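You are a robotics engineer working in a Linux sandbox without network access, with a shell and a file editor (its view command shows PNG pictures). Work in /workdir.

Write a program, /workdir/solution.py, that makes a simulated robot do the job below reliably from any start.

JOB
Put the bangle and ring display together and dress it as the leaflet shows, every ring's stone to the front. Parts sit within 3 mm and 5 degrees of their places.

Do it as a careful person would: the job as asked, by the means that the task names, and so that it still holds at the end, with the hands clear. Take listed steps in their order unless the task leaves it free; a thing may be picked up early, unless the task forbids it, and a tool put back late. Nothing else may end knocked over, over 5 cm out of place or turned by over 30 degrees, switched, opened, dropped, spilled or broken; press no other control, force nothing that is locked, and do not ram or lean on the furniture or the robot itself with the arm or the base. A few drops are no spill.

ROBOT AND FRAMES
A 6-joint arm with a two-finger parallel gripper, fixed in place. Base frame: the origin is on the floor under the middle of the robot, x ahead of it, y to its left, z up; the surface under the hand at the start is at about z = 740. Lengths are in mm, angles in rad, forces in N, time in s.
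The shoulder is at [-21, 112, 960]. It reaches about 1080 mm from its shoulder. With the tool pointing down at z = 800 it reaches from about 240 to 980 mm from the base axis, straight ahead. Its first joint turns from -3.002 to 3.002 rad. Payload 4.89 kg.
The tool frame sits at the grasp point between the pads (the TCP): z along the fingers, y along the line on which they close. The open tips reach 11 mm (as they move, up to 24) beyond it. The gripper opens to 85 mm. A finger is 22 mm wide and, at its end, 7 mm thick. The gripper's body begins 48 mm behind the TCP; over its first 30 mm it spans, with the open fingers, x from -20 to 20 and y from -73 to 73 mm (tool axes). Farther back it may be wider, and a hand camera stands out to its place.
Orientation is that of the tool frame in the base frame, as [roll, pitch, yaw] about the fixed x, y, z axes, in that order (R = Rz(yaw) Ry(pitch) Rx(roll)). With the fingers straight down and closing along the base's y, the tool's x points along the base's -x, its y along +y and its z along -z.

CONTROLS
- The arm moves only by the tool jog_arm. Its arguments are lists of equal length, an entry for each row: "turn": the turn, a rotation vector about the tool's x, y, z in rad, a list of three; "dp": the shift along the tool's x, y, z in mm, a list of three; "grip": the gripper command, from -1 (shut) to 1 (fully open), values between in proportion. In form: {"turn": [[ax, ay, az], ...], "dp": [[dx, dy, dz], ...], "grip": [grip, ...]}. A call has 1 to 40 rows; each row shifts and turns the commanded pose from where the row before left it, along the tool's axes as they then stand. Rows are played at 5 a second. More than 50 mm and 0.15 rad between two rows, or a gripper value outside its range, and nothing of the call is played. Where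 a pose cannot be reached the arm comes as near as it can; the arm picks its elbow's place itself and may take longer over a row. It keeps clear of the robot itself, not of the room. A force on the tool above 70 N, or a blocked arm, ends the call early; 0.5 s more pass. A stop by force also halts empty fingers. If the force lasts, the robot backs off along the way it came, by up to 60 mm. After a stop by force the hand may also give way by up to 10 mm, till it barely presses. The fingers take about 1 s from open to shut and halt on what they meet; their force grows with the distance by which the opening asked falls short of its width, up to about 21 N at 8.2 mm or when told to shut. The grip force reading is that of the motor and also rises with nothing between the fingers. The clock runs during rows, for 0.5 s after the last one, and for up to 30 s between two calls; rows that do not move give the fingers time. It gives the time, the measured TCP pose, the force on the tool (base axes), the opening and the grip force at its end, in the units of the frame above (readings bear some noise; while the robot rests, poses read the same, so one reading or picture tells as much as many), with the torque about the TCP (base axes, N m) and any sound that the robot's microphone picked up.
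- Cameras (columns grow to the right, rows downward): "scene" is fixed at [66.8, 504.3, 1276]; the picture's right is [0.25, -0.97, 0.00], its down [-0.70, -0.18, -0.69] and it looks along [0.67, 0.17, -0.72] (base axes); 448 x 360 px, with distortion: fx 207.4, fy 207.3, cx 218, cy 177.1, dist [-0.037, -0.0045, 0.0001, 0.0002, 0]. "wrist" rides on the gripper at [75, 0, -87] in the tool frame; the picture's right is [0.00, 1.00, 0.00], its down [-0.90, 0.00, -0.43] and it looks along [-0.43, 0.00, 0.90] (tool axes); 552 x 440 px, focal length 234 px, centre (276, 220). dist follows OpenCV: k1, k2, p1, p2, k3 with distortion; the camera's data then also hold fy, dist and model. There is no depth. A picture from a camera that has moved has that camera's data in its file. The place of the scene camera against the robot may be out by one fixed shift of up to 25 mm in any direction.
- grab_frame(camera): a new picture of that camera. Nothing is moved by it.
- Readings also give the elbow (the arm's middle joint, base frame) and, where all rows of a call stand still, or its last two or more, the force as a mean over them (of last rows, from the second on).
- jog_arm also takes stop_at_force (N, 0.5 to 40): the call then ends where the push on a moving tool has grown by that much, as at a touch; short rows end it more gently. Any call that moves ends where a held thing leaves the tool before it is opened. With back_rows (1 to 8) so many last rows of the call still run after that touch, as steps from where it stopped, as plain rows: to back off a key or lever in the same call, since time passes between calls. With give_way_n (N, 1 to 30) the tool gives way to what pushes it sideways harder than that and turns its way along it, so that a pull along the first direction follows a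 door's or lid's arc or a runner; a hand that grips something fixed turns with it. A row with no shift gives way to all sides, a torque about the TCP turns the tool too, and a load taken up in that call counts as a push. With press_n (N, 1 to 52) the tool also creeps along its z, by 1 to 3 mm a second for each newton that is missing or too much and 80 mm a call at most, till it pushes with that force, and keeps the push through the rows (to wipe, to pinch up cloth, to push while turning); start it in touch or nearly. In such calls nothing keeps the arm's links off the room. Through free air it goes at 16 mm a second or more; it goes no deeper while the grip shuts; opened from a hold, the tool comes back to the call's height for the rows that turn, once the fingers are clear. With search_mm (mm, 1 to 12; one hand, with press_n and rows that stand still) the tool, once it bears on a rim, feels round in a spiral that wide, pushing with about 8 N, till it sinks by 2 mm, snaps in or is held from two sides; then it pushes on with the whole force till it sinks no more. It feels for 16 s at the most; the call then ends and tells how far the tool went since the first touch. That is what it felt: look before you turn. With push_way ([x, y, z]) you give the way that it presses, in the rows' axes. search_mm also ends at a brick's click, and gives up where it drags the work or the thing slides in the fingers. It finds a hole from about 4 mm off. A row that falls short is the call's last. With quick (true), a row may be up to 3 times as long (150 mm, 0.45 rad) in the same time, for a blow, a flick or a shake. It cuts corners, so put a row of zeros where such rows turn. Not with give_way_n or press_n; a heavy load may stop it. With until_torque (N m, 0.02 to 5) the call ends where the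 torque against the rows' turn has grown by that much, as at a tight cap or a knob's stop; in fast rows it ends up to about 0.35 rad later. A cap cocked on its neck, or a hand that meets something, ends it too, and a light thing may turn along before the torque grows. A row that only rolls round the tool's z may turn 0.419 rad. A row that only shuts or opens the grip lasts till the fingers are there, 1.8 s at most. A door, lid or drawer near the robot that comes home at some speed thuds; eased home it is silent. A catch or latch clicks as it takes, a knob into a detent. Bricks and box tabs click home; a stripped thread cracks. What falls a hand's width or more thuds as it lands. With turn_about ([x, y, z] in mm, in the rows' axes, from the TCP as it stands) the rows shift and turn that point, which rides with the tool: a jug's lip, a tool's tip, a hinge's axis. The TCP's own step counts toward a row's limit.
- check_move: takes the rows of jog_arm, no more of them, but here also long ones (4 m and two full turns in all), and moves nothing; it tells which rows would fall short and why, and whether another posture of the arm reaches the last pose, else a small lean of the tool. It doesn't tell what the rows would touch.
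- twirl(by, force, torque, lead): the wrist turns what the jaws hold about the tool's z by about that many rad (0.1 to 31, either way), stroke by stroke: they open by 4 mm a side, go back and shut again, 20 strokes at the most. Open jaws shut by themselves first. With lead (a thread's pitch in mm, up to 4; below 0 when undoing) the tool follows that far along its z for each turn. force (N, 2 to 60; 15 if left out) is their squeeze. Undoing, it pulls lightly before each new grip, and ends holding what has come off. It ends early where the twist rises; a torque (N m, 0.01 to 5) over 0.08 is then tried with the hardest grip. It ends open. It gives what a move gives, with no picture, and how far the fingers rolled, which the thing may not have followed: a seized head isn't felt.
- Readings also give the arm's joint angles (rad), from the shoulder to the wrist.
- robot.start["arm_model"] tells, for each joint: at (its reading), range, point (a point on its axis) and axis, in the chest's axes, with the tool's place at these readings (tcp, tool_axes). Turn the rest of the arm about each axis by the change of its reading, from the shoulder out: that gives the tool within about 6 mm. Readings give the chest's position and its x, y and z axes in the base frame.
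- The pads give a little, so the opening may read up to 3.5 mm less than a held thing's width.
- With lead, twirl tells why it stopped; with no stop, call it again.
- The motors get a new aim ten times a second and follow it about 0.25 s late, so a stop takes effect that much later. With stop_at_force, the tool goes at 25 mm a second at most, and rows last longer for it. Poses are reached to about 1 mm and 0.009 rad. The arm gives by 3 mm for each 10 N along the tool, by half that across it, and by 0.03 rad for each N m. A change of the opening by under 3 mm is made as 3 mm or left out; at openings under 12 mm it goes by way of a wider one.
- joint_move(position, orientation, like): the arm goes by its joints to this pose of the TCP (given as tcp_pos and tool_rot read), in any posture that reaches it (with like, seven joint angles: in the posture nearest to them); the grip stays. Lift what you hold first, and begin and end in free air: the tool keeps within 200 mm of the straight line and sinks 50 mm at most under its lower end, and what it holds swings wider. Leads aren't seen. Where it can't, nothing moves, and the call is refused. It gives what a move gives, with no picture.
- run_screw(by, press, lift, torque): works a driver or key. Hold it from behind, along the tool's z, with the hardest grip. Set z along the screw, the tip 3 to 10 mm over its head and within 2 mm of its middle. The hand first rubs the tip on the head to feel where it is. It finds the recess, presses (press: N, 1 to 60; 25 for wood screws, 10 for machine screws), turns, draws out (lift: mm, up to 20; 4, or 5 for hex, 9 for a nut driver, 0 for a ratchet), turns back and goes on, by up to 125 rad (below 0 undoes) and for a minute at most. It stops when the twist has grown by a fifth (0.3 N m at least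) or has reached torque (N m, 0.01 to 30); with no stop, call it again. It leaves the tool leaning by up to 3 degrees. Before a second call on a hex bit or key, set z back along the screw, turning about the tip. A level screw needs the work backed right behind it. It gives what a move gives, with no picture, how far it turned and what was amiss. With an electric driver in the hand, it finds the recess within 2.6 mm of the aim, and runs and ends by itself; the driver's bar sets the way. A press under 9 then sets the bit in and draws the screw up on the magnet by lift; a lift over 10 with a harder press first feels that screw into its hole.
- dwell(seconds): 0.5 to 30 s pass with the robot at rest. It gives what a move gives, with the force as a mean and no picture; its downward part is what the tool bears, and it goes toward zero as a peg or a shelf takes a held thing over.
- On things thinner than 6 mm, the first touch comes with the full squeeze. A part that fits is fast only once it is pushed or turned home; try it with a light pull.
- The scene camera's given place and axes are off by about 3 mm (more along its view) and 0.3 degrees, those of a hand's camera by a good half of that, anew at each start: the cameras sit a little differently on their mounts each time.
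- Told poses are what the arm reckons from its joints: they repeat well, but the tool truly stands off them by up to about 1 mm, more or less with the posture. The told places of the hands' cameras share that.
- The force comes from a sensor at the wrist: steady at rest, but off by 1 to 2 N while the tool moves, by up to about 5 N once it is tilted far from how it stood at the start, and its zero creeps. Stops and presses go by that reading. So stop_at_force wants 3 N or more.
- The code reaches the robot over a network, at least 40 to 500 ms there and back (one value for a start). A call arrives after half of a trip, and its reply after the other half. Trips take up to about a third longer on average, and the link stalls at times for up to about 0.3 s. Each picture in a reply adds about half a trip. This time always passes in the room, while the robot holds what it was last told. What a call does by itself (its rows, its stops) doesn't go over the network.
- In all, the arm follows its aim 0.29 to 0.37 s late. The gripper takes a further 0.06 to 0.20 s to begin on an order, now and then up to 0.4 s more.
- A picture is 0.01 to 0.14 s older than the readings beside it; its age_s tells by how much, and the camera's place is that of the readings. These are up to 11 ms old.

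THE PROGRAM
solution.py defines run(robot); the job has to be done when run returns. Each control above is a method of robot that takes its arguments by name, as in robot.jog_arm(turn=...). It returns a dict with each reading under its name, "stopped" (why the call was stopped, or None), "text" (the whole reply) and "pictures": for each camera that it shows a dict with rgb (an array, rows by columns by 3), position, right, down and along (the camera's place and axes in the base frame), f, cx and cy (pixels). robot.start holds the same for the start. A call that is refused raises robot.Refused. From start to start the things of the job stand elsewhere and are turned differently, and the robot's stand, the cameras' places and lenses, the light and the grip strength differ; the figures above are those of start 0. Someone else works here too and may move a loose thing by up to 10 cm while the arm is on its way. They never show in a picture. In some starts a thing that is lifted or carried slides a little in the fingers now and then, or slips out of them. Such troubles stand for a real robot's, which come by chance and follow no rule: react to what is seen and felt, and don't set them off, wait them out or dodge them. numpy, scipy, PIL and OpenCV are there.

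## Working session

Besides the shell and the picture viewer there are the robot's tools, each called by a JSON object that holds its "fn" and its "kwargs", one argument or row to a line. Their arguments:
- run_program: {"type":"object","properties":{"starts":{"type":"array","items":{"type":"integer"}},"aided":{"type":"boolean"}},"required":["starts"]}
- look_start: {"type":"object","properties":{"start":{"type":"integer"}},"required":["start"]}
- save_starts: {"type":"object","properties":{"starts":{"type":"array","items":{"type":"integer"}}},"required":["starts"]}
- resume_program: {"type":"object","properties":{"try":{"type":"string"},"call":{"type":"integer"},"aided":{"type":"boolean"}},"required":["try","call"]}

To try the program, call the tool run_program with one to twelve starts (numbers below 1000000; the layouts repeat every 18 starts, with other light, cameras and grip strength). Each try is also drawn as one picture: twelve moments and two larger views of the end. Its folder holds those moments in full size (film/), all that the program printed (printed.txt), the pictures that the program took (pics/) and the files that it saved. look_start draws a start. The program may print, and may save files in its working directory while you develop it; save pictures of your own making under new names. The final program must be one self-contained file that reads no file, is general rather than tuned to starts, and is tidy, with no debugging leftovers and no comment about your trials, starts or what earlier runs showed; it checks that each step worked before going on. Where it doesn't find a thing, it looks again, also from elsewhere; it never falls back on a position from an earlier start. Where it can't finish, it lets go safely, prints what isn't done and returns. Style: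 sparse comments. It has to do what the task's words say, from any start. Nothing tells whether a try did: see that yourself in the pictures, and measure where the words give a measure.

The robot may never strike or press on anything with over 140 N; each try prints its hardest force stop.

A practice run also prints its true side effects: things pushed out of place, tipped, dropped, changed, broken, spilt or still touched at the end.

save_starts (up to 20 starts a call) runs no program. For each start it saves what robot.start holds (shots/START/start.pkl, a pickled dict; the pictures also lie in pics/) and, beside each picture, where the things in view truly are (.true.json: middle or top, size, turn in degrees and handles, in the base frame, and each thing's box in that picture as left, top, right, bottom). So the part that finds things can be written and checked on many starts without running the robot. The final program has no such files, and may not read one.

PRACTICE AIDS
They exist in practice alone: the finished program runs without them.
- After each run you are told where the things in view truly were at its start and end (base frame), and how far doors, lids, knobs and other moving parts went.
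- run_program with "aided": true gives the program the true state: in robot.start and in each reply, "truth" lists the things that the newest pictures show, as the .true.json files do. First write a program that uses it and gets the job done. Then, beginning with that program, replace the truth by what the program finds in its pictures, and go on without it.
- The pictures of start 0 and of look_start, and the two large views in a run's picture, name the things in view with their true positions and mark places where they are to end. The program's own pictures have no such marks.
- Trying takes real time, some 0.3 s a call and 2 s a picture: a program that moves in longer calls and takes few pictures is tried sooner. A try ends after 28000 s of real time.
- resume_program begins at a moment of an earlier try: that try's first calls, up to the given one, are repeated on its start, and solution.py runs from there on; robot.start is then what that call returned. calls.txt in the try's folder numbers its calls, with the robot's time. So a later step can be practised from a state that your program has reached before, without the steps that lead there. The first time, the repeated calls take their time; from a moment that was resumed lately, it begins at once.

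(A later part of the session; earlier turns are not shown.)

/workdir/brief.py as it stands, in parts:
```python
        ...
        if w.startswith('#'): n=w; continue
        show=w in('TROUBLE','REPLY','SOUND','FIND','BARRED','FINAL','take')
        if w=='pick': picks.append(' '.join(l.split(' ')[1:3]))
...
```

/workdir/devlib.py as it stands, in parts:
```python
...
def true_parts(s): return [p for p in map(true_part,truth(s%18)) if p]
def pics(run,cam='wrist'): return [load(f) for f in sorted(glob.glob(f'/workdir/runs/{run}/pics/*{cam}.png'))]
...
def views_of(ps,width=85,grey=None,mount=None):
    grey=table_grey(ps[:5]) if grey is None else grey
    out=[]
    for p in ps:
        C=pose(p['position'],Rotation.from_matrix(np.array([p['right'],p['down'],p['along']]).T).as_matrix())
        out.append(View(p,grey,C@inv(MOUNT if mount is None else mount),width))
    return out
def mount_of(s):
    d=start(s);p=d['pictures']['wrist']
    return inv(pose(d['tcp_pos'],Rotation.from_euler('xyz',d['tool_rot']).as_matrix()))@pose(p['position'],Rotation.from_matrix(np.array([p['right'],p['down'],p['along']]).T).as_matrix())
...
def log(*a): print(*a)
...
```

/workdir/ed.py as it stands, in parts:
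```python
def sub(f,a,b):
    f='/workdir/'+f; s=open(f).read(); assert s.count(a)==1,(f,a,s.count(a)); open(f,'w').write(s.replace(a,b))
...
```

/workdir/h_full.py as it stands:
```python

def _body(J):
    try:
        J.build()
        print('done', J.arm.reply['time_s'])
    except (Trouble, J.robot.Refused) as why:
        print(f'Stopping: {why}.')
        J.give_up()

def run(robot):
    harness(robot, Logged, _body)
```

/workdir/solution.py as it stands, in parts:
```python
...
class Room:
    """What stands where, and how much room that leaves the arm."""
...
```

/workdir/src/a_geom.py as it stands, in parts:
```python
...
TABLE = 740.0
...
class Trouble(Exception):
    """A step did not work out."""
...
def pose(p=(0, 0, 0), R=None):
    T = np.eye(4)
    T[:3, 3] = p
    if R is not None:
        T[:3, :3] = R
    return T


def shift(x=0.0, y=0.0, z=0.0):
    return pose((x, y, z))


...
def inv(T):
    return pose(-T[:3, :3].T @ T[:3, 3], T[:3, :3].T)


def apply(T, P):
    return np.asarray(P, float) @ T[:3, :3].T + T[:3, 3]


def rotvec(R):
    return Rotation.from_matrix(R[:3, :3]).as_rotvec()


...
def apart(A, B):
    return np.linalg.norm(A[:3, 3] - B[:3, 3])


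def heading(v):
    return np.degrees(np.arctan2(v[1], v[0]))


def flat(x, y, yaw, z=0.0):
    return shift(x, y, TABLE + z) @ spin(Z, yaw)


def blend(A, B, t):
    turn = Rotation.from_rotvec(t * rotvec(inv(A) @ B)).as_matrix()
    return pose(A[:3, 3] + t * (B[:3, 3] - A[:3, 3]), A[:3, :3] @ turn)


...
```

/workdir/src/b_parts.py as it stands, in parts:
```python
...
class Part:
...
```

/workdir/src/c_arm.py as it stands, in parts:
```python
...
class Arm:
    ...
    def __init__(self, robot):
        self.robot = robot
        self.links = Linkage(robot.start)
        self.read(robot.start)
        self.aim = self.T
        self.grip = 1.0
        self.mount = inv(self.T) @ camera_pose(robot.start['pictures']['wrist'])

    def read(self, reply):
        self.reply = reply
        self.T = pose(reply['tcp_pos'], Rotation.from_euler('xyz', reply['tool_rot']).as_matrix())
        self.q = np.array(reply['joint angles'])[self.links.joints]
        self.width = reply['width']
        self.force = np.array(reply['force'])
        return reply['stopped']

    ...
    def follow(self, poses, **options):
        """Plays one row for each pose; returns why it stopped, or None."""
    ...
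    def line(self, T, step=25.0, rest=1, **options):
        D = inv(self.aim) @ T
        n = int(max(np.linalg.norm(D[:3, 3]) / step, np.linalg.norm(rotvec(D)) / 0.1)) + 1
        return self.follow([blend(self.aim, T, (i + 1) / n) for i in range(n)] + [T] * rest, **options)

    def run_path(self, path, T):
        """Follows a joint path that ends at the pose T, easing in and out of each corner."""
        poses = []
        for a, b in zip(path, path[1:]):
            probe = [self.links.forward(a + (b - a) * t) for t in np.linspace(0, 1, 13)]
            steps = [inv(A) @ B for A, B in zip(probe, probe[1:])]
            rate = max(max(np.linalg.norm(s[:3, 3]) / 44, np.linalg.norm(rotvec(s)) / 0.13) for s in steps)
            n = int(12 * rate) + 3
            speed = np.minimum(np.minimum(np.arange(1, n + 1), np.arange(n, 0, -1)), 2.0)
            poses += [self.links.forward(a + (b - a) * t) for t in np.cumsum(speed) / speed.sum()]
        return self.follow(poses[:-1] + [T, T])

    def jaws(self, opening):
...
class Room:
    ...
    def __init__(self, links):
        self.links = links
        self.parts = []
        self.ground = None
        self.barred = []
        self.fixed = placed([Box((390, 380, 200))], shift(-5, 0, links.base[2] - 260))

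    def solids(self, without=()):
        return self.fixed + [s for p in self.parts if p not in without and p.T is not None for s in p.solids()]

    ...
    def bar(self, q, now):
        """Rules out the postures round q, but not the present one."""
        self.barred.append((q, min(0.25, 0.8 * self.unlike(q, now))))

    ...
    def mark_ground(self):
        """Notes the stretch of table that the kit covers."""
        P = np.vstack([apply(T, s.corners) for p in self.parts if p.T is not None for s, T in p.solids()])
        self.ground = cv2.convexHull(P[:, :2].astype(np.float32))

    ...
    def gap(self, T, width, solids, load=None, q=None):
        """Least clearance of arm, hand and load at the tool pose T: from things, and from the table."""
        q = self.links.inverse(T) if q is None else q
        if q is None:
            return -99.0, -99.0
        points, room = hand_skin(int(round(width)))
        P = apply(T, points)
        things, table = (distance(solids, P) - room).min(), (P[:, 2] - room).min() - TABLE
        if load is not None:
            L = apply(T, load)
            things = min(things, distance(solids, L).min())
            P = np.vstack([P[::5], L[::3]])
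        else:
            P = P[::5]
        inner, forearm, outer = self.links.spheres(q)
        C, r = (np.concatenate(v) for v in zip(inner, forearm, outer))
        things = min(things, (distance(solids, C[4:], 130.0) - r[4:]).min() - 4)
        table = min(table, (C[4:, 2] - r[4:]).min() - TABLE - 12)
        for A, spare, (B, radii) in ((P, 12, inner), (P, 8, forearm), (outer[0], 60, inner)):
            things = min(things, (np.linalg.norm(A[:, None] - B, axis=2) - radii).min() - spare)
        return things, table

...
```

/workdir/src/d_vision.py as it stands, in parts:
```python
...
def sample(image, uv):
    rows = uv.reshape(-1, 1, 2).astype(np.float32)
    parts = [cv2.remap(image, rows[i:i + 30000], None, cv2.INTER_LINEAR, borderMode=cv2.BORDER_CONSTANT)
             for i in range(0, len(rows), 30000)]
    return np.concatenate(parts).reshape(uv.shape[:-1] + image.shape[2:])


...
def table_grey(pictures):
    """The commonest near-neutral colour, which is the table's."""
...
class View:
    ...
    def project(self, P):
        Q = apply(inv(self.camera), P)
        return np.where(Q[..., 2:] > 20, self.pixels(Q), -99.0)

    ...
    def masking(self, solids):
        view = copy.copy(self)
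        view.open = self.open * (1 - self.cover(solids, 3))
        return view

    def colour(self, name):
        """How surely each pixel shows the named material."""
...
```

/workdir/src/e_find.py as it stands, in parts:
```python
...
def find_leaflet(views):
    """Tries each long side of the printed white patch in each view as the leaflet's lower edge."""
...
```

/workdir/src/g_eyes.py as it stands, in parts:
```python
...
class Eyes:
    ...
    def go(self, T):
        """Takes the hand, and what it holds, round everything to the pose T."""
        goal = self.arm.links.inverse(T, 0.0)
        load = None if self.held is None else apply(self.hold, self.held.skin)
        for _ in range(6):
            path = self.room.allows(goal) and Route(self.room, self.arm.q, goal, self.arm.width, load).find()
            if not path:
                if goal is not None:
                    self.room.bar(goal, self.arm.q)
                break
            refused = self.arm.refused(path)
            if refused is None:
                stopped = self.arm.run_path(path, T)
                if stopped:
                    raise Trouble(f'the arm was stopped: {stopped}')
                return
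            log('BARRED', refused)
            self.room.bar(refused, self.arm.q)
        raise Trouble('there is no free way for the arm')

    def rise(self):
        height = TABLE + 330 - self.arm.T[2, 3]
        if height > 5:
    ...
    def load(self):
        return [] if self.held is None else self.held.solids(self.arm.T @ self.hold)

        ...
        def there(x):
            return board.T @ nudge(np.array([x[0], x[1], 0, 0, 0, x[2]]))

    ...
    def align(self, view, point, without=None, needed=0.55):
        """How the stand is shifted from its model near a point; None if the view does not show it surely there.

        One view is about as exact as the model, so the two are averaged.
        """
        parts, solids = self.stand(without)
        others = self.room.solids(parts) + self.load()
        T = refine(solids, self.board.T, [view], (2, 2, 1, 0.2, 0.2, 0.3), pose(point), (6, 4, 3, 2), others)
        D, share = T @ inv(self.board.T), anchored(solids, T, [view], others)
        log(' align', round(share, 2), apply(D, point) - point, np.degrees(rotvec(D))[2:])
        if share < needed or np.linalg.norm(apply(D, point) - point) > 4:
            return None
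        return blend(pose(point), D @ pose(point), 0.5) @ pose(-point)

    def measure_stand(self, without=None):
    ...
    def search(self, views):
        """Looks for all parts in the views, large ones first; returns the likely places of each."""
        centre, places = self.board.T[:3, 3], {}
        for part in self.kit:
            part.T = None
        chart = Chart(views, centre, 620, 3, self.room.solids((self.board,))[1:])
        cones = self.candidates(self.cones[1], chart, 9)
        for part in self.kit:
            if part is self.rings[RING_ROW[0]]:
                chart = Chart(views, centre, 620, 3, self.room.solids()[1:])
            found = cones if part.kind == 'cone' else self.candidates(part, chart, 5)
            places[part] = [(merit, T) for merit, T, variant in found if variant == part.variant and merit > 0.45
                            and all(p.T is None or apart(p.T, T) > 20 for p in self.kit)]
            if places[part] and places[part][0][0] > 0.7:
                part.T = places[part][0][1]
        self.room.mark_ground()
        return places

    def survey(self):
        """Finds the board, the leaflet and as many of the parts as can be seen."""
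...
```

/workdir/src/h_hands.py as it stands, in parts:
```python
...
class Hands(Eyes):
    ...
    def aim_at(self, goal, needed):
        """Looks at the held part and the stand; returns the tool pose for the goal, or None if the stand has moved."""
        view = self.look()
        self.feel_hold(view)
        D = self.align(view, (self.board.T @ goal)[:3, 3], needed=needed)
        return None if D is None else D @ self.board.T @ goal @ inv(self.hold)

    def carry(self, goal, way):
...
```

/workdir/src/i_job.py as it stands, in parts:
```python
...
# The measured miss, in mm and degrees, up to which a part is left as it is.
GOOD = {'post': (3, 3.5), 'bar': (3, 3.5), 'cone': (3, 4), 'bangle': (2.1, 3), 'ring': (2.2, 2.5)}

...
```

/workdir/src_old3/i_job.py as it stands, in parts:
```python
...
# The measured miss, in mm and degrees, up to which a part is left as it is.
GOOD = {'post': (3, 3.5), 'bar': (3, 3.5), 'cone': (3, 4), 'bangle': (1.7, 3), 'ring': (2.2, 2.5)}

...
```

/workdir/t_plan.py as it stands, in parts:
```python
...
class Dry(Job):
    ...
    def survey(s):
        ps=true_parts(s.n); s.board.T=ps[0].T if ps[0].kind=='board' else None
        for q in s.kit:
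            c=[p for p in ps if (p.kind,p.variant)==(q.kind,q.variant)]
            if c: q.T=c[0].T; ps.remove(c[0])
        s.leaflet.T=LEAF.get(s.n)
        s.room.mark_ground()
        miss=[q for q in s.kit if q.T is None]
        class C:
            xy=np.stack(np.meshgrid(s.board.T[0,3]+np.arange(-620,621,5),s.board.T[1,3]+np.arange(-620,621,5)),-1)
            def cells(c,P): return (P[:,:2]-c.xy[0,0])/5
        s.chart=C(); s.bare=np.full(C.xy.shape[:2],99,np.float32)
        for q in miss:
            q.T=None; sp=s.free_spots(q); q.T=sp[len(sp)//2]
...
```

```bash
cd /workdir && cat ed.py && cp -r src src_old4 && cat > /tmp/e.py <<'E'
from ed import *
open('/workdir/src/e_find.py','a').write('''

def steps_across(views, frame, value):
    """Distances along the frame's x, and the mean step of a picture value across the line on the table at each."""
    reach, along = np.meshgrid(np.arange(80, 950, 5.0), np.arange(-600, 601, 15.0))
    points, total, count = apply(frame, np.stack([reach, along, 0 * reach], -1)), 0, 15
    for view in views:
        uv = view.project(points)
        seen, level = sample(view.open, uv) > 0.99, sample(value(view), uv)
        seen = seen[:, 4:] & seen[:, :-4]
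        total, count = total + ((level[:, 4:] - level[:, :-4]).clip(-0.3, 0.3) * seen).sum(0), count + seen.sum(0)
    return reach[0, 2:-2], total / count


def find_walls(views, things, centre, robot):
    """The walls that the table stands against, square to its front edge; each frame's x points into its wall."""
    views, walls = [view.masking(things) for view in views], []
    corners = np.vstack([apply(T, s.corners) for s, T in things])
    front = heading(robot - centre)
    for yaws, value in ((np.arange(-70, 71, 4), lambda v: -v.colour('bare')), (np.arange(-4, 4.1, 0.5), lambda v: v.strength)):
        front = max(front + yaws, key=lambda yaw: steps_across(views, flat(*centre[:2], yaw), value)[1].max())
    for turn in (90, 180, 270):
        frame = flat(*centre[:2], front + turn)
        reach, step = steps_across(views, frame, lambda v: v.light)
        step *= reach > apply(inv(frame), np.vstack([corners, robot]))[:, 0].max() - 20
        log(' wall', turn, reach[step.argmax()], round(step.max(), 2))
        if step.max() > 0.11:
            walls.append(frame @ shift(reach[step.argmax()] - 25))
    return walls
''')
sub('c_arm','''        self.barred = []
''','''        self.barred, self.walls = [], []
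''')
sub('c_arm','''        table = min(table, (C[4:, 2] - r[4:]).min() - TABLE - 12)
''','''        table = min(table, (C[4:, 2] - r[4:]).min() - TABLE - 12)
        for W in self.walls:
            things = min(things, W[:3, 3] @ W[:3, 0] - max((P @ W[:3, 0]).max(), (C @ W[:3, 0] + r).max()) - 10)
''')
sub('c_arm','''        return self.follow(poses[:-1] + [T, T])
''','''        self.trail = [self.aim] + poses
        return self.follow(poses[:-1] + [T, T])

    def retrace(self):
        """After a stop, goes a little way back along the path last run."""
        reached = np.argmin([apart(T, self.T) + 150 * np.linalg.norm(rotvec(inv(T) @ self.T)) for T in self.trail])
        for T in self.trail[:max(reached, 1)][:-4:-1]:
            self.line(T)
''')
sub('c_arm','''        self.aim = self.T
        self.grip = 1.0
''','''        self.aim, self.trail, self.grip = self.T, [], 1.0
''')
sub('g_eyes','''            if refused is None:
                stopped = self.arm.run_path(path, T)
                if stopped:
                    raise Trouble(f'the arm was stopped: {stopped}')
                return
            log('BARRED', refused)
''','''            if refused is None:
                stopped = self.arm.run_path(path, T)
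                if not stopped:
                    return
                if 'left the tool' not in stopped:
                    refused = self.arm.q
                    self.arm.retrace()
                    self.room.bar(refused, self.arm.q)
                raise Trouble(f'the arm was stopped: {stopped}')
            log('BARRED', refused)
''')
sub('g_eyes','''        self.room.mark_ground()
        return places
''','''        self.room.mark_ground()
        self.room.walls = find_walls(views, self.room.solids()[1:], centre, self.arm.links.base) or self.room.walls
        return places
''')
sub('g_eyes','''        """How the stand is shifted from its model near a point; None if the view does not show it surely there.

        One view is about as exact as the model, so the two are averaged.
        """
''','''        """How the view shows the stand shifted from its model near a point; None if it is not surely there."""
''')
sub('g_eyes','''        if share < needed or np.linalg.norm(apply(D, point) - point) > 4:
            return None
        return blend(pose(point), D @ pose(point), 0.5) @ pose(-point)
''','''        return D if share >= needed and np.linalg.norm(apply(D, point) - point) <= 4 else None
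''')
sub('h_hands','''        D = self.align(view, (self.board.T @ goal)[:3, 3], needed=needed)
        return None if D is None else D @ self.board.T @ goal @ inv(self.hold)
''','''        place = self.board.T @ goal
        D = self.align(view, place[:3, 3], needed=needed)
        # One view is about as exact as the model, so the two are averaged.
        return None if D is None else blend(place, D @ place, 0.5) @ inv(self.hold)
''')
sub('i_job',"'bangle': (2.1, 3)","'bangle': (1.7, 3)")
E
PYTHONPATH=. python /tmp/e.py && cat > t_wall.py <<'E'
from devlib import *
import devlib,sys
W=pickle.load(open('walls.pkl','rb')) if os.path.exists('walls.pkl') else {}
LEAF=pickle.load(open('leaf.pkl','rb'))
for run in sys.argv[1:]:
    n=int(run.split('start')[1]); ps=pics(run)[1:]; grey=table_grey(ps[:4]); parts=true_parts(n); b=parts[0]; out=[]
    devlib.log=lambda *a: out.append('%d:%d/%.2f'%a[1:])
    for k in (4,14):
        V=views_of(ps[:k],85,grey,mount_of(n%18)); leaf=Part('leaflet',None,find_leaflet(V[:4])); solids=[s for p in parts+[leaf] if p.T is not None for s in p.solids()]
        if k==4 or 'shots.pkl' in os.listdir('runs/'+run): w=find_walls(V,solids,b.T[:3,3],np.array([60,0,900.]))
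    W[n%18]=w; LEAF[n%18]=leaf.T; print(run,out)
pickle.dump(W,open('walls.pkl','wb')); pickle.dump(LEAF,open('leaf.pkl','wb'))
E
python t_wall.py 019_start1 016_start0 007_start17 007_start12 019_start5 007_start10 013_start13 016_start4 016_start7 012_start3 011_start2
```

```text
def sub(f,a,b):
    f='/workdir/'+f; s=open(f).read(); assert s.count(a)==1,(f,a,s.count(a)); open(f,'w').write(s.replace(a,b))
def swap(f,a,b,new):
    """replaces the text from a up to (not including) b"""
    f='/workdir/'+f; s=open(f).read(); i=s.index(a); j=s.index(b,i+1) if b else len(s); open(f,'w').write(s[:i]+new+s[j:])
019_start1 yaw -13.5 0.3 leaf 85.4
    1 ext 566 best 650.0 0.15 16 robot 141
    2 ext 432 best 475.0 0.2 53 robot -586
    3 ext 351 best 765.0 0.08 11 robot -141
016_start0 yaw -14.0 0.3 leaf 89.6
    1 ext 617 best 690.0 0.18 25 robot 128
    2 ext 457 best 545.0 0.2 53 robot -514
    3 ext 310 best 520.0 0.07 41 robot -128
007_start17 yaw -26.5 0.2 leaf 85.4
    1 ext 472 best 655.0 0.14 16 robot 301
    2 ext 394 best 435.0 0.19 50 robot -604
    3 ext 374 best 655.0 0.04 22 robot -301
007_start12 yaw 0.5 0.3 leaf 94.7
    1 ext 495 best 645.0 0.16 50 robot -7
    2 ext 408 best 455.0 0.2 31 robot -752
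    3 ext 355 best 650.0 0.02 24 robot 7
019_start5 yaw -16.0 0.3 leaf 92.2
    1 ext 487 best 625.0 0.16 24 robot 131
    2 ext 520 best 540.0 0.17 35 robot -456
    3 ext 416 best 575.0 0.05 54 robot -131
007_start10 yaw -2.5 0.3 leaf 92.0
    1 ext 511 best 620.0 0.19 36 robot 19
    2 ext 552 best 570.0 0.17 27 robot -436
    3 ext 431 best 750.0 0.08 13 robot -19
007_start13 yaw -5.5 0.3 leaf 89.8
    1 ext 486 best 665.0 0.17 58 robot 58
    2 ext 495 best 555.0 0.14 16 robot -605
    3 ext 354 best 715.0 0.07 18 robot -58
016_start4 yaw 4.0 0.4 leaf 86.9
    1 ext 393 best 645.0 0.18 29 robot -50
    2 ext 409 best 440.0 0.19 30 robot -721
    3 ext 466 best 860.0 0.04 14 robot 50
016_start7 yaw -15.5 0.3 leaf 91.5
    1 ext 481 best 640.0 0.19 31 robot 126
    2 ext 581 best 605.0 0.17 26 robot -454
    3 ext 454 best 560.0 0.04 36 robot -126
012_start3 yaw -6.5 0.3 leaf 88.5
    1 ext 545 best 655.0 0.14 19 robot 65
    2 ext 390 best 435.0 0.19 60 robot -567
    3 ext 394 best 555.0 0.04 42 robot -65
011_start2 yaw -11.0 0.3 leaf 86.5
    1 ext 524 best 655.0 0.18 30 robot 103
    2 ext 419 best 475.0 0.21 44 robot -530
    3 ext 443 best 750.0 0.08 12 robot -103Traceback (most recent call last):
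  File "/tmp/e.py", line 32, in <module>
    sub('c_arm','''        self.barred = []
    ~~~^^^^^^^^^^^^^^^^^^^^^^^^^^^^^^^^^^^^
    ''','''        self.barred, self.walls = [], []
    ^^^^^^^^^^^^^^^^^^^^^^^^^^^^^^^^^^^^^^^^^^^^^^^
    ''')
    ^^^^
  File "/workdir/ed.py", line 2, in sub
    f='/workdir/'+f; s=open(f).read(); assert s.count(a)==1,(f,a,s.count(a)); open(f,'w').write(s.replace(a,b))
                       ~~~~^^^
FileNotFoundError: [Errno 2] No such file or directory: '/workdir/c_arm'
```

```bash
cd /workdir && cat > ed.py <<'E'
def path(f): return '/workdir/'+f if '.' in f else '/workdir/src/'+f+'.py'
def sub(f,a,b):
    f=path(f); s=open(f).read(); assert s.count(a)==1,(f,a,s.count(a)); open(f,'w').write(s.replace(a,b))
def swap(f,a,b,new):
    """replaces the text from a up to (not including) b"""
    f=path(f); s=open(f).read(); i=s.index(a); j=s.index(b,i+1) if b else len(s); open(f,'w').write(s[:i]+new+s[j:])
E
cp src_old4/e_find.py src/ && PYTHONPATH=. python /tmp/e.py && cat > t_wall.py <<'E'
from devlib import *
import devlib,sys
W=pickle.load(open('walls.pkl','rb')) if os.path.exists('walls.pkl') else {}
LEAF=pickle.load(open('leaf.pkl','rb'))
for run in sys.argv[1:]:
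    n=int(run.split('start')[1]); ps=pics(run)[1:]; grey=table_grey(ps[:4]); parts=true_parts(n); b=parts[0]; out=[]
    devlib.log=lambda *a: out.append('%d:%d/%.2f'%a[1:])
    for k in (4,14):
        V=views_of(ps[:k],85,grey,mount_of(n%18)); leaf=Part('leaflet',None,find_leaflet(V[:4])); solids=[s for p in parts+[leaf] if p.T is not None for s in p.solids()]
        if k==4 or 'shots.pkl' in os.listdir('runs/'+run): w=find_walls(V,solids,b.T[:3,3],np.array([60,0,900.]))
    W[n%18]=w; LEAF[n%18]=leaf.T; print(run,out)
pickle.dump(W,open('walls.pkl','wb')); pickle.dump(LEAF,open('leaf.pkl','wb'))
E
python t_wall.py 019_start1 016_start0 007_start17 007_start12 019_start5 007_start10 013_start13 016_start4 016_start7 012_start3 011_start2
python - <<'E'
import sys; sys.path.insert(0,'/workdir')
from ed import *
sub('t_plan.py',"s.leaflet.T=LEAF.get(s.n)\n","s.leaflet.T=LEAF.get(s.n); s.room.walls=WALLS.get(s.n,[])\n")
sub('t_plan.py',"LEAF=pickle.load(open('leaf.pkl','rb'))","LEAF=pickle.load(open('leaf.pkl','rb')); WALLS=pickle.load(open('walls.pkl','rb'))")
E
(python t_plan.py 0 1 2 3 4 > /tmp/p1.txt 2>&1 & python t_plan.py 5 7 10 12 13 17 > /tmp/p2.txt 2>&1; wait); cat /tmp/p1.txt /tmp/p2.txt | cut -c1-260
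```

```text
019_start1 ['90:650/0.15', '180:475/0.20', '270:765/0.08', '90:650/0.17', '180:475/0.19', '270:745/0.08']
016_start0 ['90:690/0.13', '180:545/0.19', '270:520/0.07', '90:685/0.17', '180:545/0.20', '270:520/0.06']
007_start17 ['90:655/0.14', '180:435/0.19', '270:565/0.04']
007_start12 ['90:645/0.18', '180:455/0.20', '270:650/0.02']
019_start5 ['90:625/0.17', '180:545/0.17', '270:570/0.05', '90:630/0.21', '180:545/0.17', '270:570/0.05']
007_start10 ['90:620/0.17', '180:570/0.14', '270:750/0.08']
013_start13 ['90:665/0.16', '180:555/0.14', '270:715/0.07', '90:665/0.18', '180:555/0.17', '270:710/0.08']
016_start4 ['90:645/0.18', '180:440/0.19', '270:860/0.04', '90:645/0.24', '180:440/0.19', '270:570/0.04']
016_start7 ['90:640/0.18', '180:605/0.16', '270:570/0.04', '90:640/0.19', '180:605/0.17', '270:575/0.05']
012_start3 ['90:655/0.14', '180:435/0.19', '270:885/0.03', '90:655/0.16', '180:440/0.22', '270:555/0.04']
011_start2 ['90:655/0.16', '180:475/0.21', '270:750/0.08']
0 ok robot 876 cpu 33 ['RELOC post'] 6 [det 6 1.2s] [det 6 1.0s]
1 ok robot 859 cpu 34 ['RELOC pink ring'] 2 [det 6 1.0s] [det 6 1.3s] [det 6 1.4s] [det 6 1.4s] [det 6 1.1s] [det 6 2.0s]
2 ok robot 820 cpu 27 [] 11 [det 4 0.8s] [det 6 1.2s] [det 5 1.1s] [det 6 1.3s] [det 6 1.4s] [det 6 1.2s] [det 6 1.2s]
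3 ok robot 827 cpu 23 [] 2 [det 6 0.9s] [det 6 0.9s] [det 6 1.5s] [det 6 1.5s]
4 ok robot 896 cpu 25 ['RELOC purple ring', 'RELOC bar'] 0 [det 6 1.0s] [det 6 0.9s]
gilt bangle: there is no free way for the arm
TROUBLE gilt bangle there is no free way for the arm
5 ok robot 920 cpu 44 ['RELOC gilt bangle'] 8 [det None 6.1s] [det None 6.3s] [det 6 1.4s] [det 6 1.1s] [det 6 1.2s] [det 4 1.7s] [det 5 2.6s]
7 ok robot 878 cpu 45 ['RELOC blue ring'] 15 [det None 7.9s] [det 6 1.7s] [det 6 1.3s] [det 5 2.1s]
10 ok robot 822 cpu 24 [] 20 [det 5 1.1s] [det 5 1.4s] [det 6 1.4s]
12 ok robot 900 cpu 26 ['RELOC bar'] 0 [det 5 1.1s] [det 5 0.9s] [det 5 0.9s] [det 4 1.0s]
13 ok robot 915 cpu 29 ['RELOC post', 'RELOC bar'] 9 [det 4 1.0s] [det 6 1.0s] [det 4 0.9s] [det 4 0.9s] [det 6 1.2s] [det 4 1.0s]
17 ok robot 848 cpu 23 ['RELOC medium cone'] 0 co:8 [det 5 0.9s] [det 6 1.0s] [det 5 0.6s] [det 6 1.2s] [det 6 1.4s]
```

```bash
cd /workdir && cat src/*.py h_log.py h_full.py > solution.py && sed -i "s/show=w in('TROUBLE','REPLY','SOUND','FIND','BARRED','FINAL','take')/show=w in('TROUBLE','SOUND','FIND','BARRED','FINAL','take') or w=='REPLY' and 'left the' not in l and 'width: 0.0' not in l/" brief.py
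```

```text
(no output)
```

{"fn": "run_program", "kwargs": {
  "starts": [1,6,8,9,11,14],
  "aided": true
}}

```text
start 1: the program ran to its end; ended at 1277 s after 646 calls; force stops 0; side effects: none; picture: runs/020_start1/film.png
truly, at the start (base frame, mm): display board middle [377.0, 512.0, 761.0], turned -45.0 degrees; square post middle [294.0, 810.0, 754.0], turned 29.0 degrees; bangle bar middle [484.0, 788.0, 763.0], turned 136.0 degrees; jade bangle middle [622.0, 489.0, 747.0], turned -50.0 degrees; gilt bangle middle [663.0, 298.0, 747.0], turned -22.0 degrees; carnelian bangle middle [733.0, 408.0, 747.0], turned -48.0 degrees; lapis bangle middle [556.0, 379.0, 747.0], turned -37.0 degrees; short ring cone middle [163.0, 591.0, 766.0], turned -69.0 degrees; orange enamel ring middle [448.0, 172.0, 744.0], turned 128.0 degrees; medium ring cone middle [437.0, 721.0, 774.0], turned 37.0 degrees; blue enamel ring middle [344.0, 288.0, 744.0], turned 36.0 degrees; tall ring cone middle [186.0, 782.0, 782.0], turned -114.0 degrees; purple enamel ring middle [546.0, 611.0, 744.0], turned -78.0 degrees; medium ring cone middle [210.0, 658.0, 774.0], turned -41.0 degrees; green enamel ring middle [512.0, 270.0, 744.0], turned -41.0 degrees; short ring cone middle [235.0, 428.0, 766.0], turned 49.0 degrees
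truly, at the end (base frame, mm): display board middle [377.0, 512.0, 761.0], turned -45.0 degrees; square post middle [412.0, 548.0, 830.0], turned -45.0 degrees; bangle bar middle [412.0, 547.0, 913.0], turned 135.0 degrees; jade bangle middle [345.0, 615.0, 903.0], turned -136.0 degrees; gilt bangle middle [374.0, 586.0, 902.0], turned 44.0 degrees; carnelian bangle middle [450.0, 509.0, 903.0], turned -136.0 degrees; lapis bangle middle [481.0, 478.0, 903.0], turned 45.0 degrees; short ring cone middle [423.0, 399.0, 796.0], turned 157.0 degrees; orange enamel ring middle [261.0, 554.0, 804.0], turned -45.0 degrees; medium ring cone middle [304.0, 517.0, 804.0], turned -157.0 degrees; blue enamel ring middle [301.0, 515.0, 810.0], turned -43.0 degrees; tall ring cone middle [344.0, 478.0, 812.0], turned 158.0 degrees; purple enamel ring middle [341.0, 475.0, 817.0], turned -45.0 degrees; medium ring cone middle [383.0, 439.0, 804.0], turned -161.0 degrees; green enamel ring middle [381.0, 436.0, 810.0], turned -44.0 degrees; short ring cone middle [263.0, 557.0, 796.0], turned 79.0 degrees
done 1276.5

start 6: the program ran to its end; ended at 1459 s after 774 calls; force stops 0; side effects: none; picture: runs/020_start6/film.png
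truly, at the start (base frame, mm): display board middle [393.0, 534.0, 761.0], turned -44.0 degrees; square post middle [287.0, 827.0, 754.0], turned 51.0 degrees; bangle bar middle [389.0, 911.0, 763.0], turned -53.0 degrees; jade bangle middle [656.0, 455.0, 747.0], turned -42.0 degrees; gilt bangle middle [680.0, 294.0, 747.0], turned -37.0 degrees; carnelian bangle middle [728.0, 392.0, 747.0], turned -45.0 degrees; lapis bangle middle [570.0, 383.0, 747.0], turned -44.0 degrees; short ring cone middle [184.0, 905.0, 766.0], turned 156.0 degrees; orange enamel ring middle [577.0, 197.0, 744.0], turned -28.0 degrees; medium ring cone middle [241.0, 725.0, 774.0], turned -151.0 degrees; tall ring cone middle [241.0, 435.0, 782.0], turned 3.0 degrees; purple enamel ring middle [590.0, 557.0, 744.0], turned 3.0 degrees; medium ring cone middle [147.0, 733.0, 774.0], turned -11.0 degrees; short ring cone middle [181.0, 637.0, 766.0], turned -168.0 degrees
truly, at the end (base frame, mm): display board middle [393.0, 535.0, 761.0], turned -45.0 degrees; square post middle [428.0, 570.0, 830.0], turned -44.0 degrees; bangle bar middle [428.0, 571.0, 913.0], turned -44.0 degrees; jade bangle middle [359.0, 637.0, 903.0], turned -134.0 degrees; gilt bangle middle [389.0, 608.0, 902.0], turned 46.0 degrees; carnelian bangle middle [467.0, 532.0, 903.0], turned -133.0 degrees; lapis bangle middle [497.0, 503.0, 903.0], turned 45.0 degrees; short ring cone middle [439.0, 422.0, 796.0], turned -129.0 degrees; orange enamel ring middle [277.0, 577.0, 804.0], turned -45.0 degrees; medium ring cone middle [319.0, 539.0, 804.0], turned -60.0 degrees; blue enamel ring middle [317.0, 537.0, 810.0], turned -44.0 degrees; tall ring cone middle [359.0, 500.0, 812.0], turned -129.0 degrees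; purple enamel ring middle [356.0, 498.0, 816.0], turned -45.0 degrees; medium ring cone middle [399.0, 461.0, 804.0], turned -120.0 degrees; green enamel ring middle [397.0, 459.0, 811.0], turned -43.0 degrees; short ring cone middle [280.0, 579.0, 796.0], turned 162.0 degrees
short cone: the short cone is not where it was
medium cone: the medium cone cannot be fitted as it is held
done 1458.8

start 8: the program ran to its end; ended at 1271 s after 591 calls; force stops 0; side effects: none; picture: runs/020_start8/film.png
truly, at the start (base frame, mm): display board middle [500.0, 560.0, 761.0], turned 44.0 degrees; square post middle [331.0, 809.0, 754.0], turned 44.0 degrees; bangle bar middle [545.0, 897.0, 763.0], turned -27.0 degrees; jade bangle middle [704.0, 480.0, 747.0], turned -51.0 degrees; gilt bangle middle [757.0, 281.0, 747.0], turned -25.0 degrees; carnelian bangle middle [821.0, 370.0, 747.0], turned -38.0 degrees; lapis bangle middle [583.0, 425.0, 747.0], turned -56.0 degrees; short ring cone middle [279.0, 696.0, 766.0], turned 153.0 degrees; orange enamel ring middle [639.0, 359.0, 744.0], turned -42.0 degrees; medium ring cone middle [342.0, 711.0, 774.0], turned 40.0 degrees; blue enamel ring middle [512.0, 360.0, 744.0], turned -96.0 degrees; tall ring cone middle [390.0, 652.0, 782.0], turned 68.0 degrees; purple enamel ring middle [665.0, 546.0, 744.0], turned 28.0 degrees; medium ring cone middle [256.0, 550.0, 774.0], turned 94.0 degrees; green enamel ring middle [537.0, 251.0, 744.0], turned 24.0 degrees; short ring cone middle [153.0, 849.0, 766.0], turned -61.0 degrees
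truly, at the end (base frame, mm): display board middle [500.0, 560.0, 761.0], turned 44.0 degrees; square post middle [465.0, 596.0, 830.0], turned 45.0 degrees; bangle bar middle [465.0, 596.0, 913.0], turned -136.0 degrees; jade bangle middle [395.0, 527.0, 903.0], turned 134.0 degrees; gilt bangle middle [426.0, 558.0, 903.0], turned -46.0 degrees; carnelian bangle middle [503.0, 633.0, 902.0], turned -46.0 degrees; lapis bangle middle [533.0, 663.0, 903.0], turned -46.0 degrees; short ring cone middle [614.0, 603.0, 796.0], turned -57.0 degrees; orange enamel ring middle [455.0, 445.0, 804.0], turned 43.0 degrees; medium ring cone middle [573.0, 565.0, 804.0], turned -127.0 degrees; blue enamel ring middle [495.0, 484.0, 810.0], turned 44.0 degrees; tall ring cone middle [533.0, 526.0, 812.0], turned -23.0 degrees; purple enamel ring middle [535.0, 523.0, 817.0], turned 43.0 degrees; medium ring cone middle [493.0, 486.0, 804.0], turned -24.0 degrees; green enamel ring middle [576.0, 562.0, 810.0], turned 44.0 degrees; short ring cone middle [453.0, 448.0, 796.0], turned 90.0 degrees
short cone: the short cone is not where it was
done 1270.7

start 9: the program ran to its end; ended at 1214 s after 473 calls; force stops 0; side effects: none; picture: runs/020_start9/film.png
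truly, at the start (base frame, mm): display board middle [301.0, 543.0, 761.0], turned -47.0 degrees; square post middle [160.0, 775.0, 754.0], turned 63.0 degrees; bangle bar middle [443.0, 764.0, 763.0], turned 116.0 degrees; jade bangle middle [572.0, 467.0, 747.0], turned -56.0 degrees; gilt bangle middle [592.0, 300.0, 747.0], turned -54.0 degrees; carnelian bangle middle [659.0, 378.0, 747.0], turned -35.0 degrees; lapis bangle middle [501.0, 379.0, 747.0], turned 158.0 degrees; short ring cone middle [37.0, 851.0, 766.0], turned -97.0 degrees; orange enamel ring middle [438.0, 156.0, 744.0], turned 176.0 degrees; medium ring cone middle [161.0, 881.0, 774.0], turned -35.0 degrees; blue enamel ring middle [285.0, 342.0, 744.0], turned -118.0 degrees; tall ring cone middle [88.0, 546.0, 782.0], turned -72.0 degrees; purple enamel ring middle [460.0, 599.0, 744.0], turned 19.0 degrees; medium ring cone middle [312.0, 895.0, 774.0], turned 24.0 degrees; green enamel ring middle [377.0, 330.0, 744.0], turned -45.0 degrees; short ring cone middle [406.0, 632.0, 766.0], turned 40.0 degrees
truly, at the end (base frame, mm): display board middle [301.0, 543.0, 761.0], turned -47.0 degrees; bangle bar middle [338.0, 577.0, 913.0], turned 132.0 degrees; jade bangle middle [272.0, 649.0, 903.0], turned -138.0 degrees; gilt bangle middle [301.0, 617.0, 903.0], turned -137.0 degrees; carnelian bangle middle [374.0, 537.0, 902.0], turned -138.0 degrees; lapis bangle middle [403.0, 505.0, 903.0], turned -138.0 degrees; short ring cone middle [341.0, 428.0, 796.0], turned -144.0 degrees; orange enamel ring middle [438.0, 156.0, 744.0], turned 176.0 degrees; medium ring cone middle [228.0, 552.0, 804.0], turned -83.0 degrees; blue enamel ring middle [285.0, 342.0, 744.0], turned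 -118.0 degrees; tall ring cone middle [265.0, 510.0, 812.0], turned 120.0 degrees; purple enamel ring middle [460.0, 599.0, 744.0], turned 19.0 degrees; medium ring cone middle [303.0, 469.0, 804.0], turned -9.0 degrees; green enamel ring middle [377.0, 330.0, 744.0], turned -45.0 degrees; short ring cone middle [190.0, 593.0, 796.0], turned 82.0 degrees; flat moonstone bead middle [-107.0, 886.0, 747.0], turned -72.0 degrees
gilt bangle: the fingers missed the gilt bangle
orange ring: no grasp suits the orange ring
orange ring: no grasp suits the orange ring
orange ring: no grasp suits the orange ring
orange ring: no grasp suits the orange ring
orange ring: no grasp suits the orange ring
orange ring: no grasp suits the orange ring
orange ring: no grasp suits the orange ring
orange ring: no grasp suits the orange ring
orange ring: no grasp suits the orange ring
orange ring: no grasp suits the orange ring
orange ring: no grasp suits the orange ring
orange ring: no grasp suits the orange ring
orange ring: no grasp suits the orange ring
orange ring: no grasp suits the orange ring
Stopping: the orange ring could not be put in its place.
Not done: orange ring, blue ring, purple ring, green ring, pink ring

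start 11: the program ran to its end; ended at 1629 s after 747 calls; force stops 0; side effects: none; picture: runs/020_start11/film.png
truly, at the start (base frame, mm): display board middle [301.0, 569.0, 761.0], turned 140.0 degrees; square post middle [336.0, 755.0, 754.0], turned 42.0 degrees; bangle bar middle [386.0, 924.0, 763.0], turned 131.0 degrees; jade bangle middle [722.0, 443.0, 747.0], turned -47.0 degrees; gilt bangle middle [756.0, 280.0, 747.0], turned -42.0 degrees; carnelian bangle middle [839.0, 367.0, 747.0], turned -42.0 degrees; lapis bangle middle [578.0, 442.0, 747.0], turned -20.0 degrees; short ring cone middle [130.0, 759.0, 766.0], turned 19.0 degrees; orange enamel ring middle [636.0, 178.0, 744.0], turned -25.0 degrees; medium ring cone middle [453.0, 630.0, 774.0], turned -52.0 degrees; blue enamel ring middle [392.0, 335.0, 744.0], turned -95.0 degrees; tall ring cone middle [641.0, 690.0, 782.0], turned -22.0 degrees; purple enamel ring middle [554.0, 567.0, 744.0], turned 39.0 degrees; medium ring cone middle [189.0, 800.0, 774.0], turned -50.0 degrees; green enamel ring middle [600.0, 343.0, 744.0], turned -39.0 degrees; short ring cone middle [562.0, 682.0, 766.0], turned 167.0 degrees
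truly, at the end (base frame, mm): display board middle [301.0, 568.0, 761.0], turned 140.0 degrees; square post middle [269.0, 530.0, 830.0], turned -40.0 degrees; bangle bar middle [268.0, 530.0, 913.0], turned 140.0 degrees; jade bangle middle [341.0, 468.0, 903.0], turned 49.0 degrees; gilt bangle middle [309.0, 496.0, 902.0], turned -130.0 degrees; carnelian bangle middle [227.0, 565.0, 903.0], turned -130.0 degrees; lapis bangle middle [195.0, 593.0, 903.0], turned 51.0 degrees; short ring cone middle [247.0, 677.0, 796.0], turned 128.0 degrees; orange enamel ring middle [421.0, 533.0, 804.0], turned 135.0 degrees; medium ring cone middle [290.0, 641.0, 804.0], turned -77.0 degrees; blue enamel ring middle [392.0, 335.0, 744.0], turned -95.0 degrees; tall ring cone middle [332.0, 604.0, 812.0], turned 179.0 degrees; purple enamel ring middle [554.0, 567.0, 744.0], turned 39.0 degrees; medium ring cone middle [375.0, 568.0, 804.0], turned 60.0 degrees; green enamel ring middle [600.0, 343.0, 744.0], turned -39.0 degrees; short ring cone middle [417.0, 532.0, 796.0], turned 91.0 degrees
orange ring: the fingers missed the orange ring
Stopping: the orange ring could not be put in its place.
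Not done: orange ring, blue ring, purple ring, green ring, pink ring

start 14: the program ran to its end; ended at 1378 s after 625 calls; force stops 0; side effects: none; picture: runs/020_start14/film.png
truly, at the start (base frame, mm): display board middle [429.0, 465.0, 761.0], turned -116.0 degrees; square post middle [309.0, 729.0, 754.0], turned 38.0 degrees; bangle bar middle [408.0, 906.0, 763.0], turned -37.0 degrees; jade bangle middle [809.0, 484.0, 747.0], turned -65.0 degrees; gilt bangle middle [806.0, 292.0, 747.0], turned -55.0 degrees; carnelian bangle middle [875.0, 393.0, 747.0], turned -64.0 degrees; lapis bangle middle [653.0, 417.0, 747.0], turned -43.0 degrees; short ring cone middle [657.0, 676.0, 766.0], turned -76.0 degrees; orange enamel ring middle [637.0, 194.0, 744.0], turned 6.0 degrees; medium ring cone middle [302.0, 621.0, 774.0], turned -117.0 degrees; blue enamel ring middle [507.0, 285.0, 744.0], turned -93.0 degrees; tall ring cone middle [264.0, 544.0, 782.0], turned 153.0 degrees; purple enamel ring middle [690.0, 490.0, 744.0], turned -107.0 degrees; medium ring cone middle [172.0, 613.0, 774.0], turned 68.0 degrees; green enamel ring middle [642.0, 306.0, 744.0], turned -68.0 degrees; short ring cone middle [508.0, 713.0, 766.0], turned 58.0 degrees
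truly, at the end (base frame, mm): display board middle [428.0, 463.0, 761.0], turned -116.0 degrees; square post middle [473.0, 441.0, 830.0], turned -26.0 degrees; bangle bar middle [473.0, 441.0, 913.0], turned 64.0 degrees; jade bangle middle [516.0, 528.0, 903.0], turned -26.0 degrees; gilt bangle middle [497.0, 490.0, 903.0], turned 154.0 degrees; carnelian bangle middle [449.0, 392.0, 903.0], turned 154.0 degrees; lapis bangle middle [429.0, 354.0, 903.0], turned 154.0 degrees; short ring cone middle [435.0, 585.0, 796.0], turned 48.0 degrees; orange enamel ring middle [432.0, 587.0, 804.0], turned -117.0 degrees; medium ring cone middle [410.0, 535.0, 804.0], turned 51.0 degrees; blue enamel ring middle [407.0, 536.0, 810.0], turned -116.0 degrees; tall ring cone middle [385.0, 484.0, 812.0], turned 142.0 degrees; purple enamel ring middle [382.0, 486.0, 817.0], turned -115.0 degrees; medium ring cone middle [360.0, 434.0, 804.0], turned -108.0 degrees; green enamel ring middle [357.0, 436.0, 810.0], turned -116.0 degrees; short ring cone middle [335.0, 384.0, 796.0], turned -29.0 degrees
red bangle: the hand was stopped: stopped in row 7: the held thing left the tool; the commanded pose is now the measured one
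orange ring: the hand was stopped: stopped in row 10: the held thing left the tool; the commanded pose is now the measured one
done 1377.6
```

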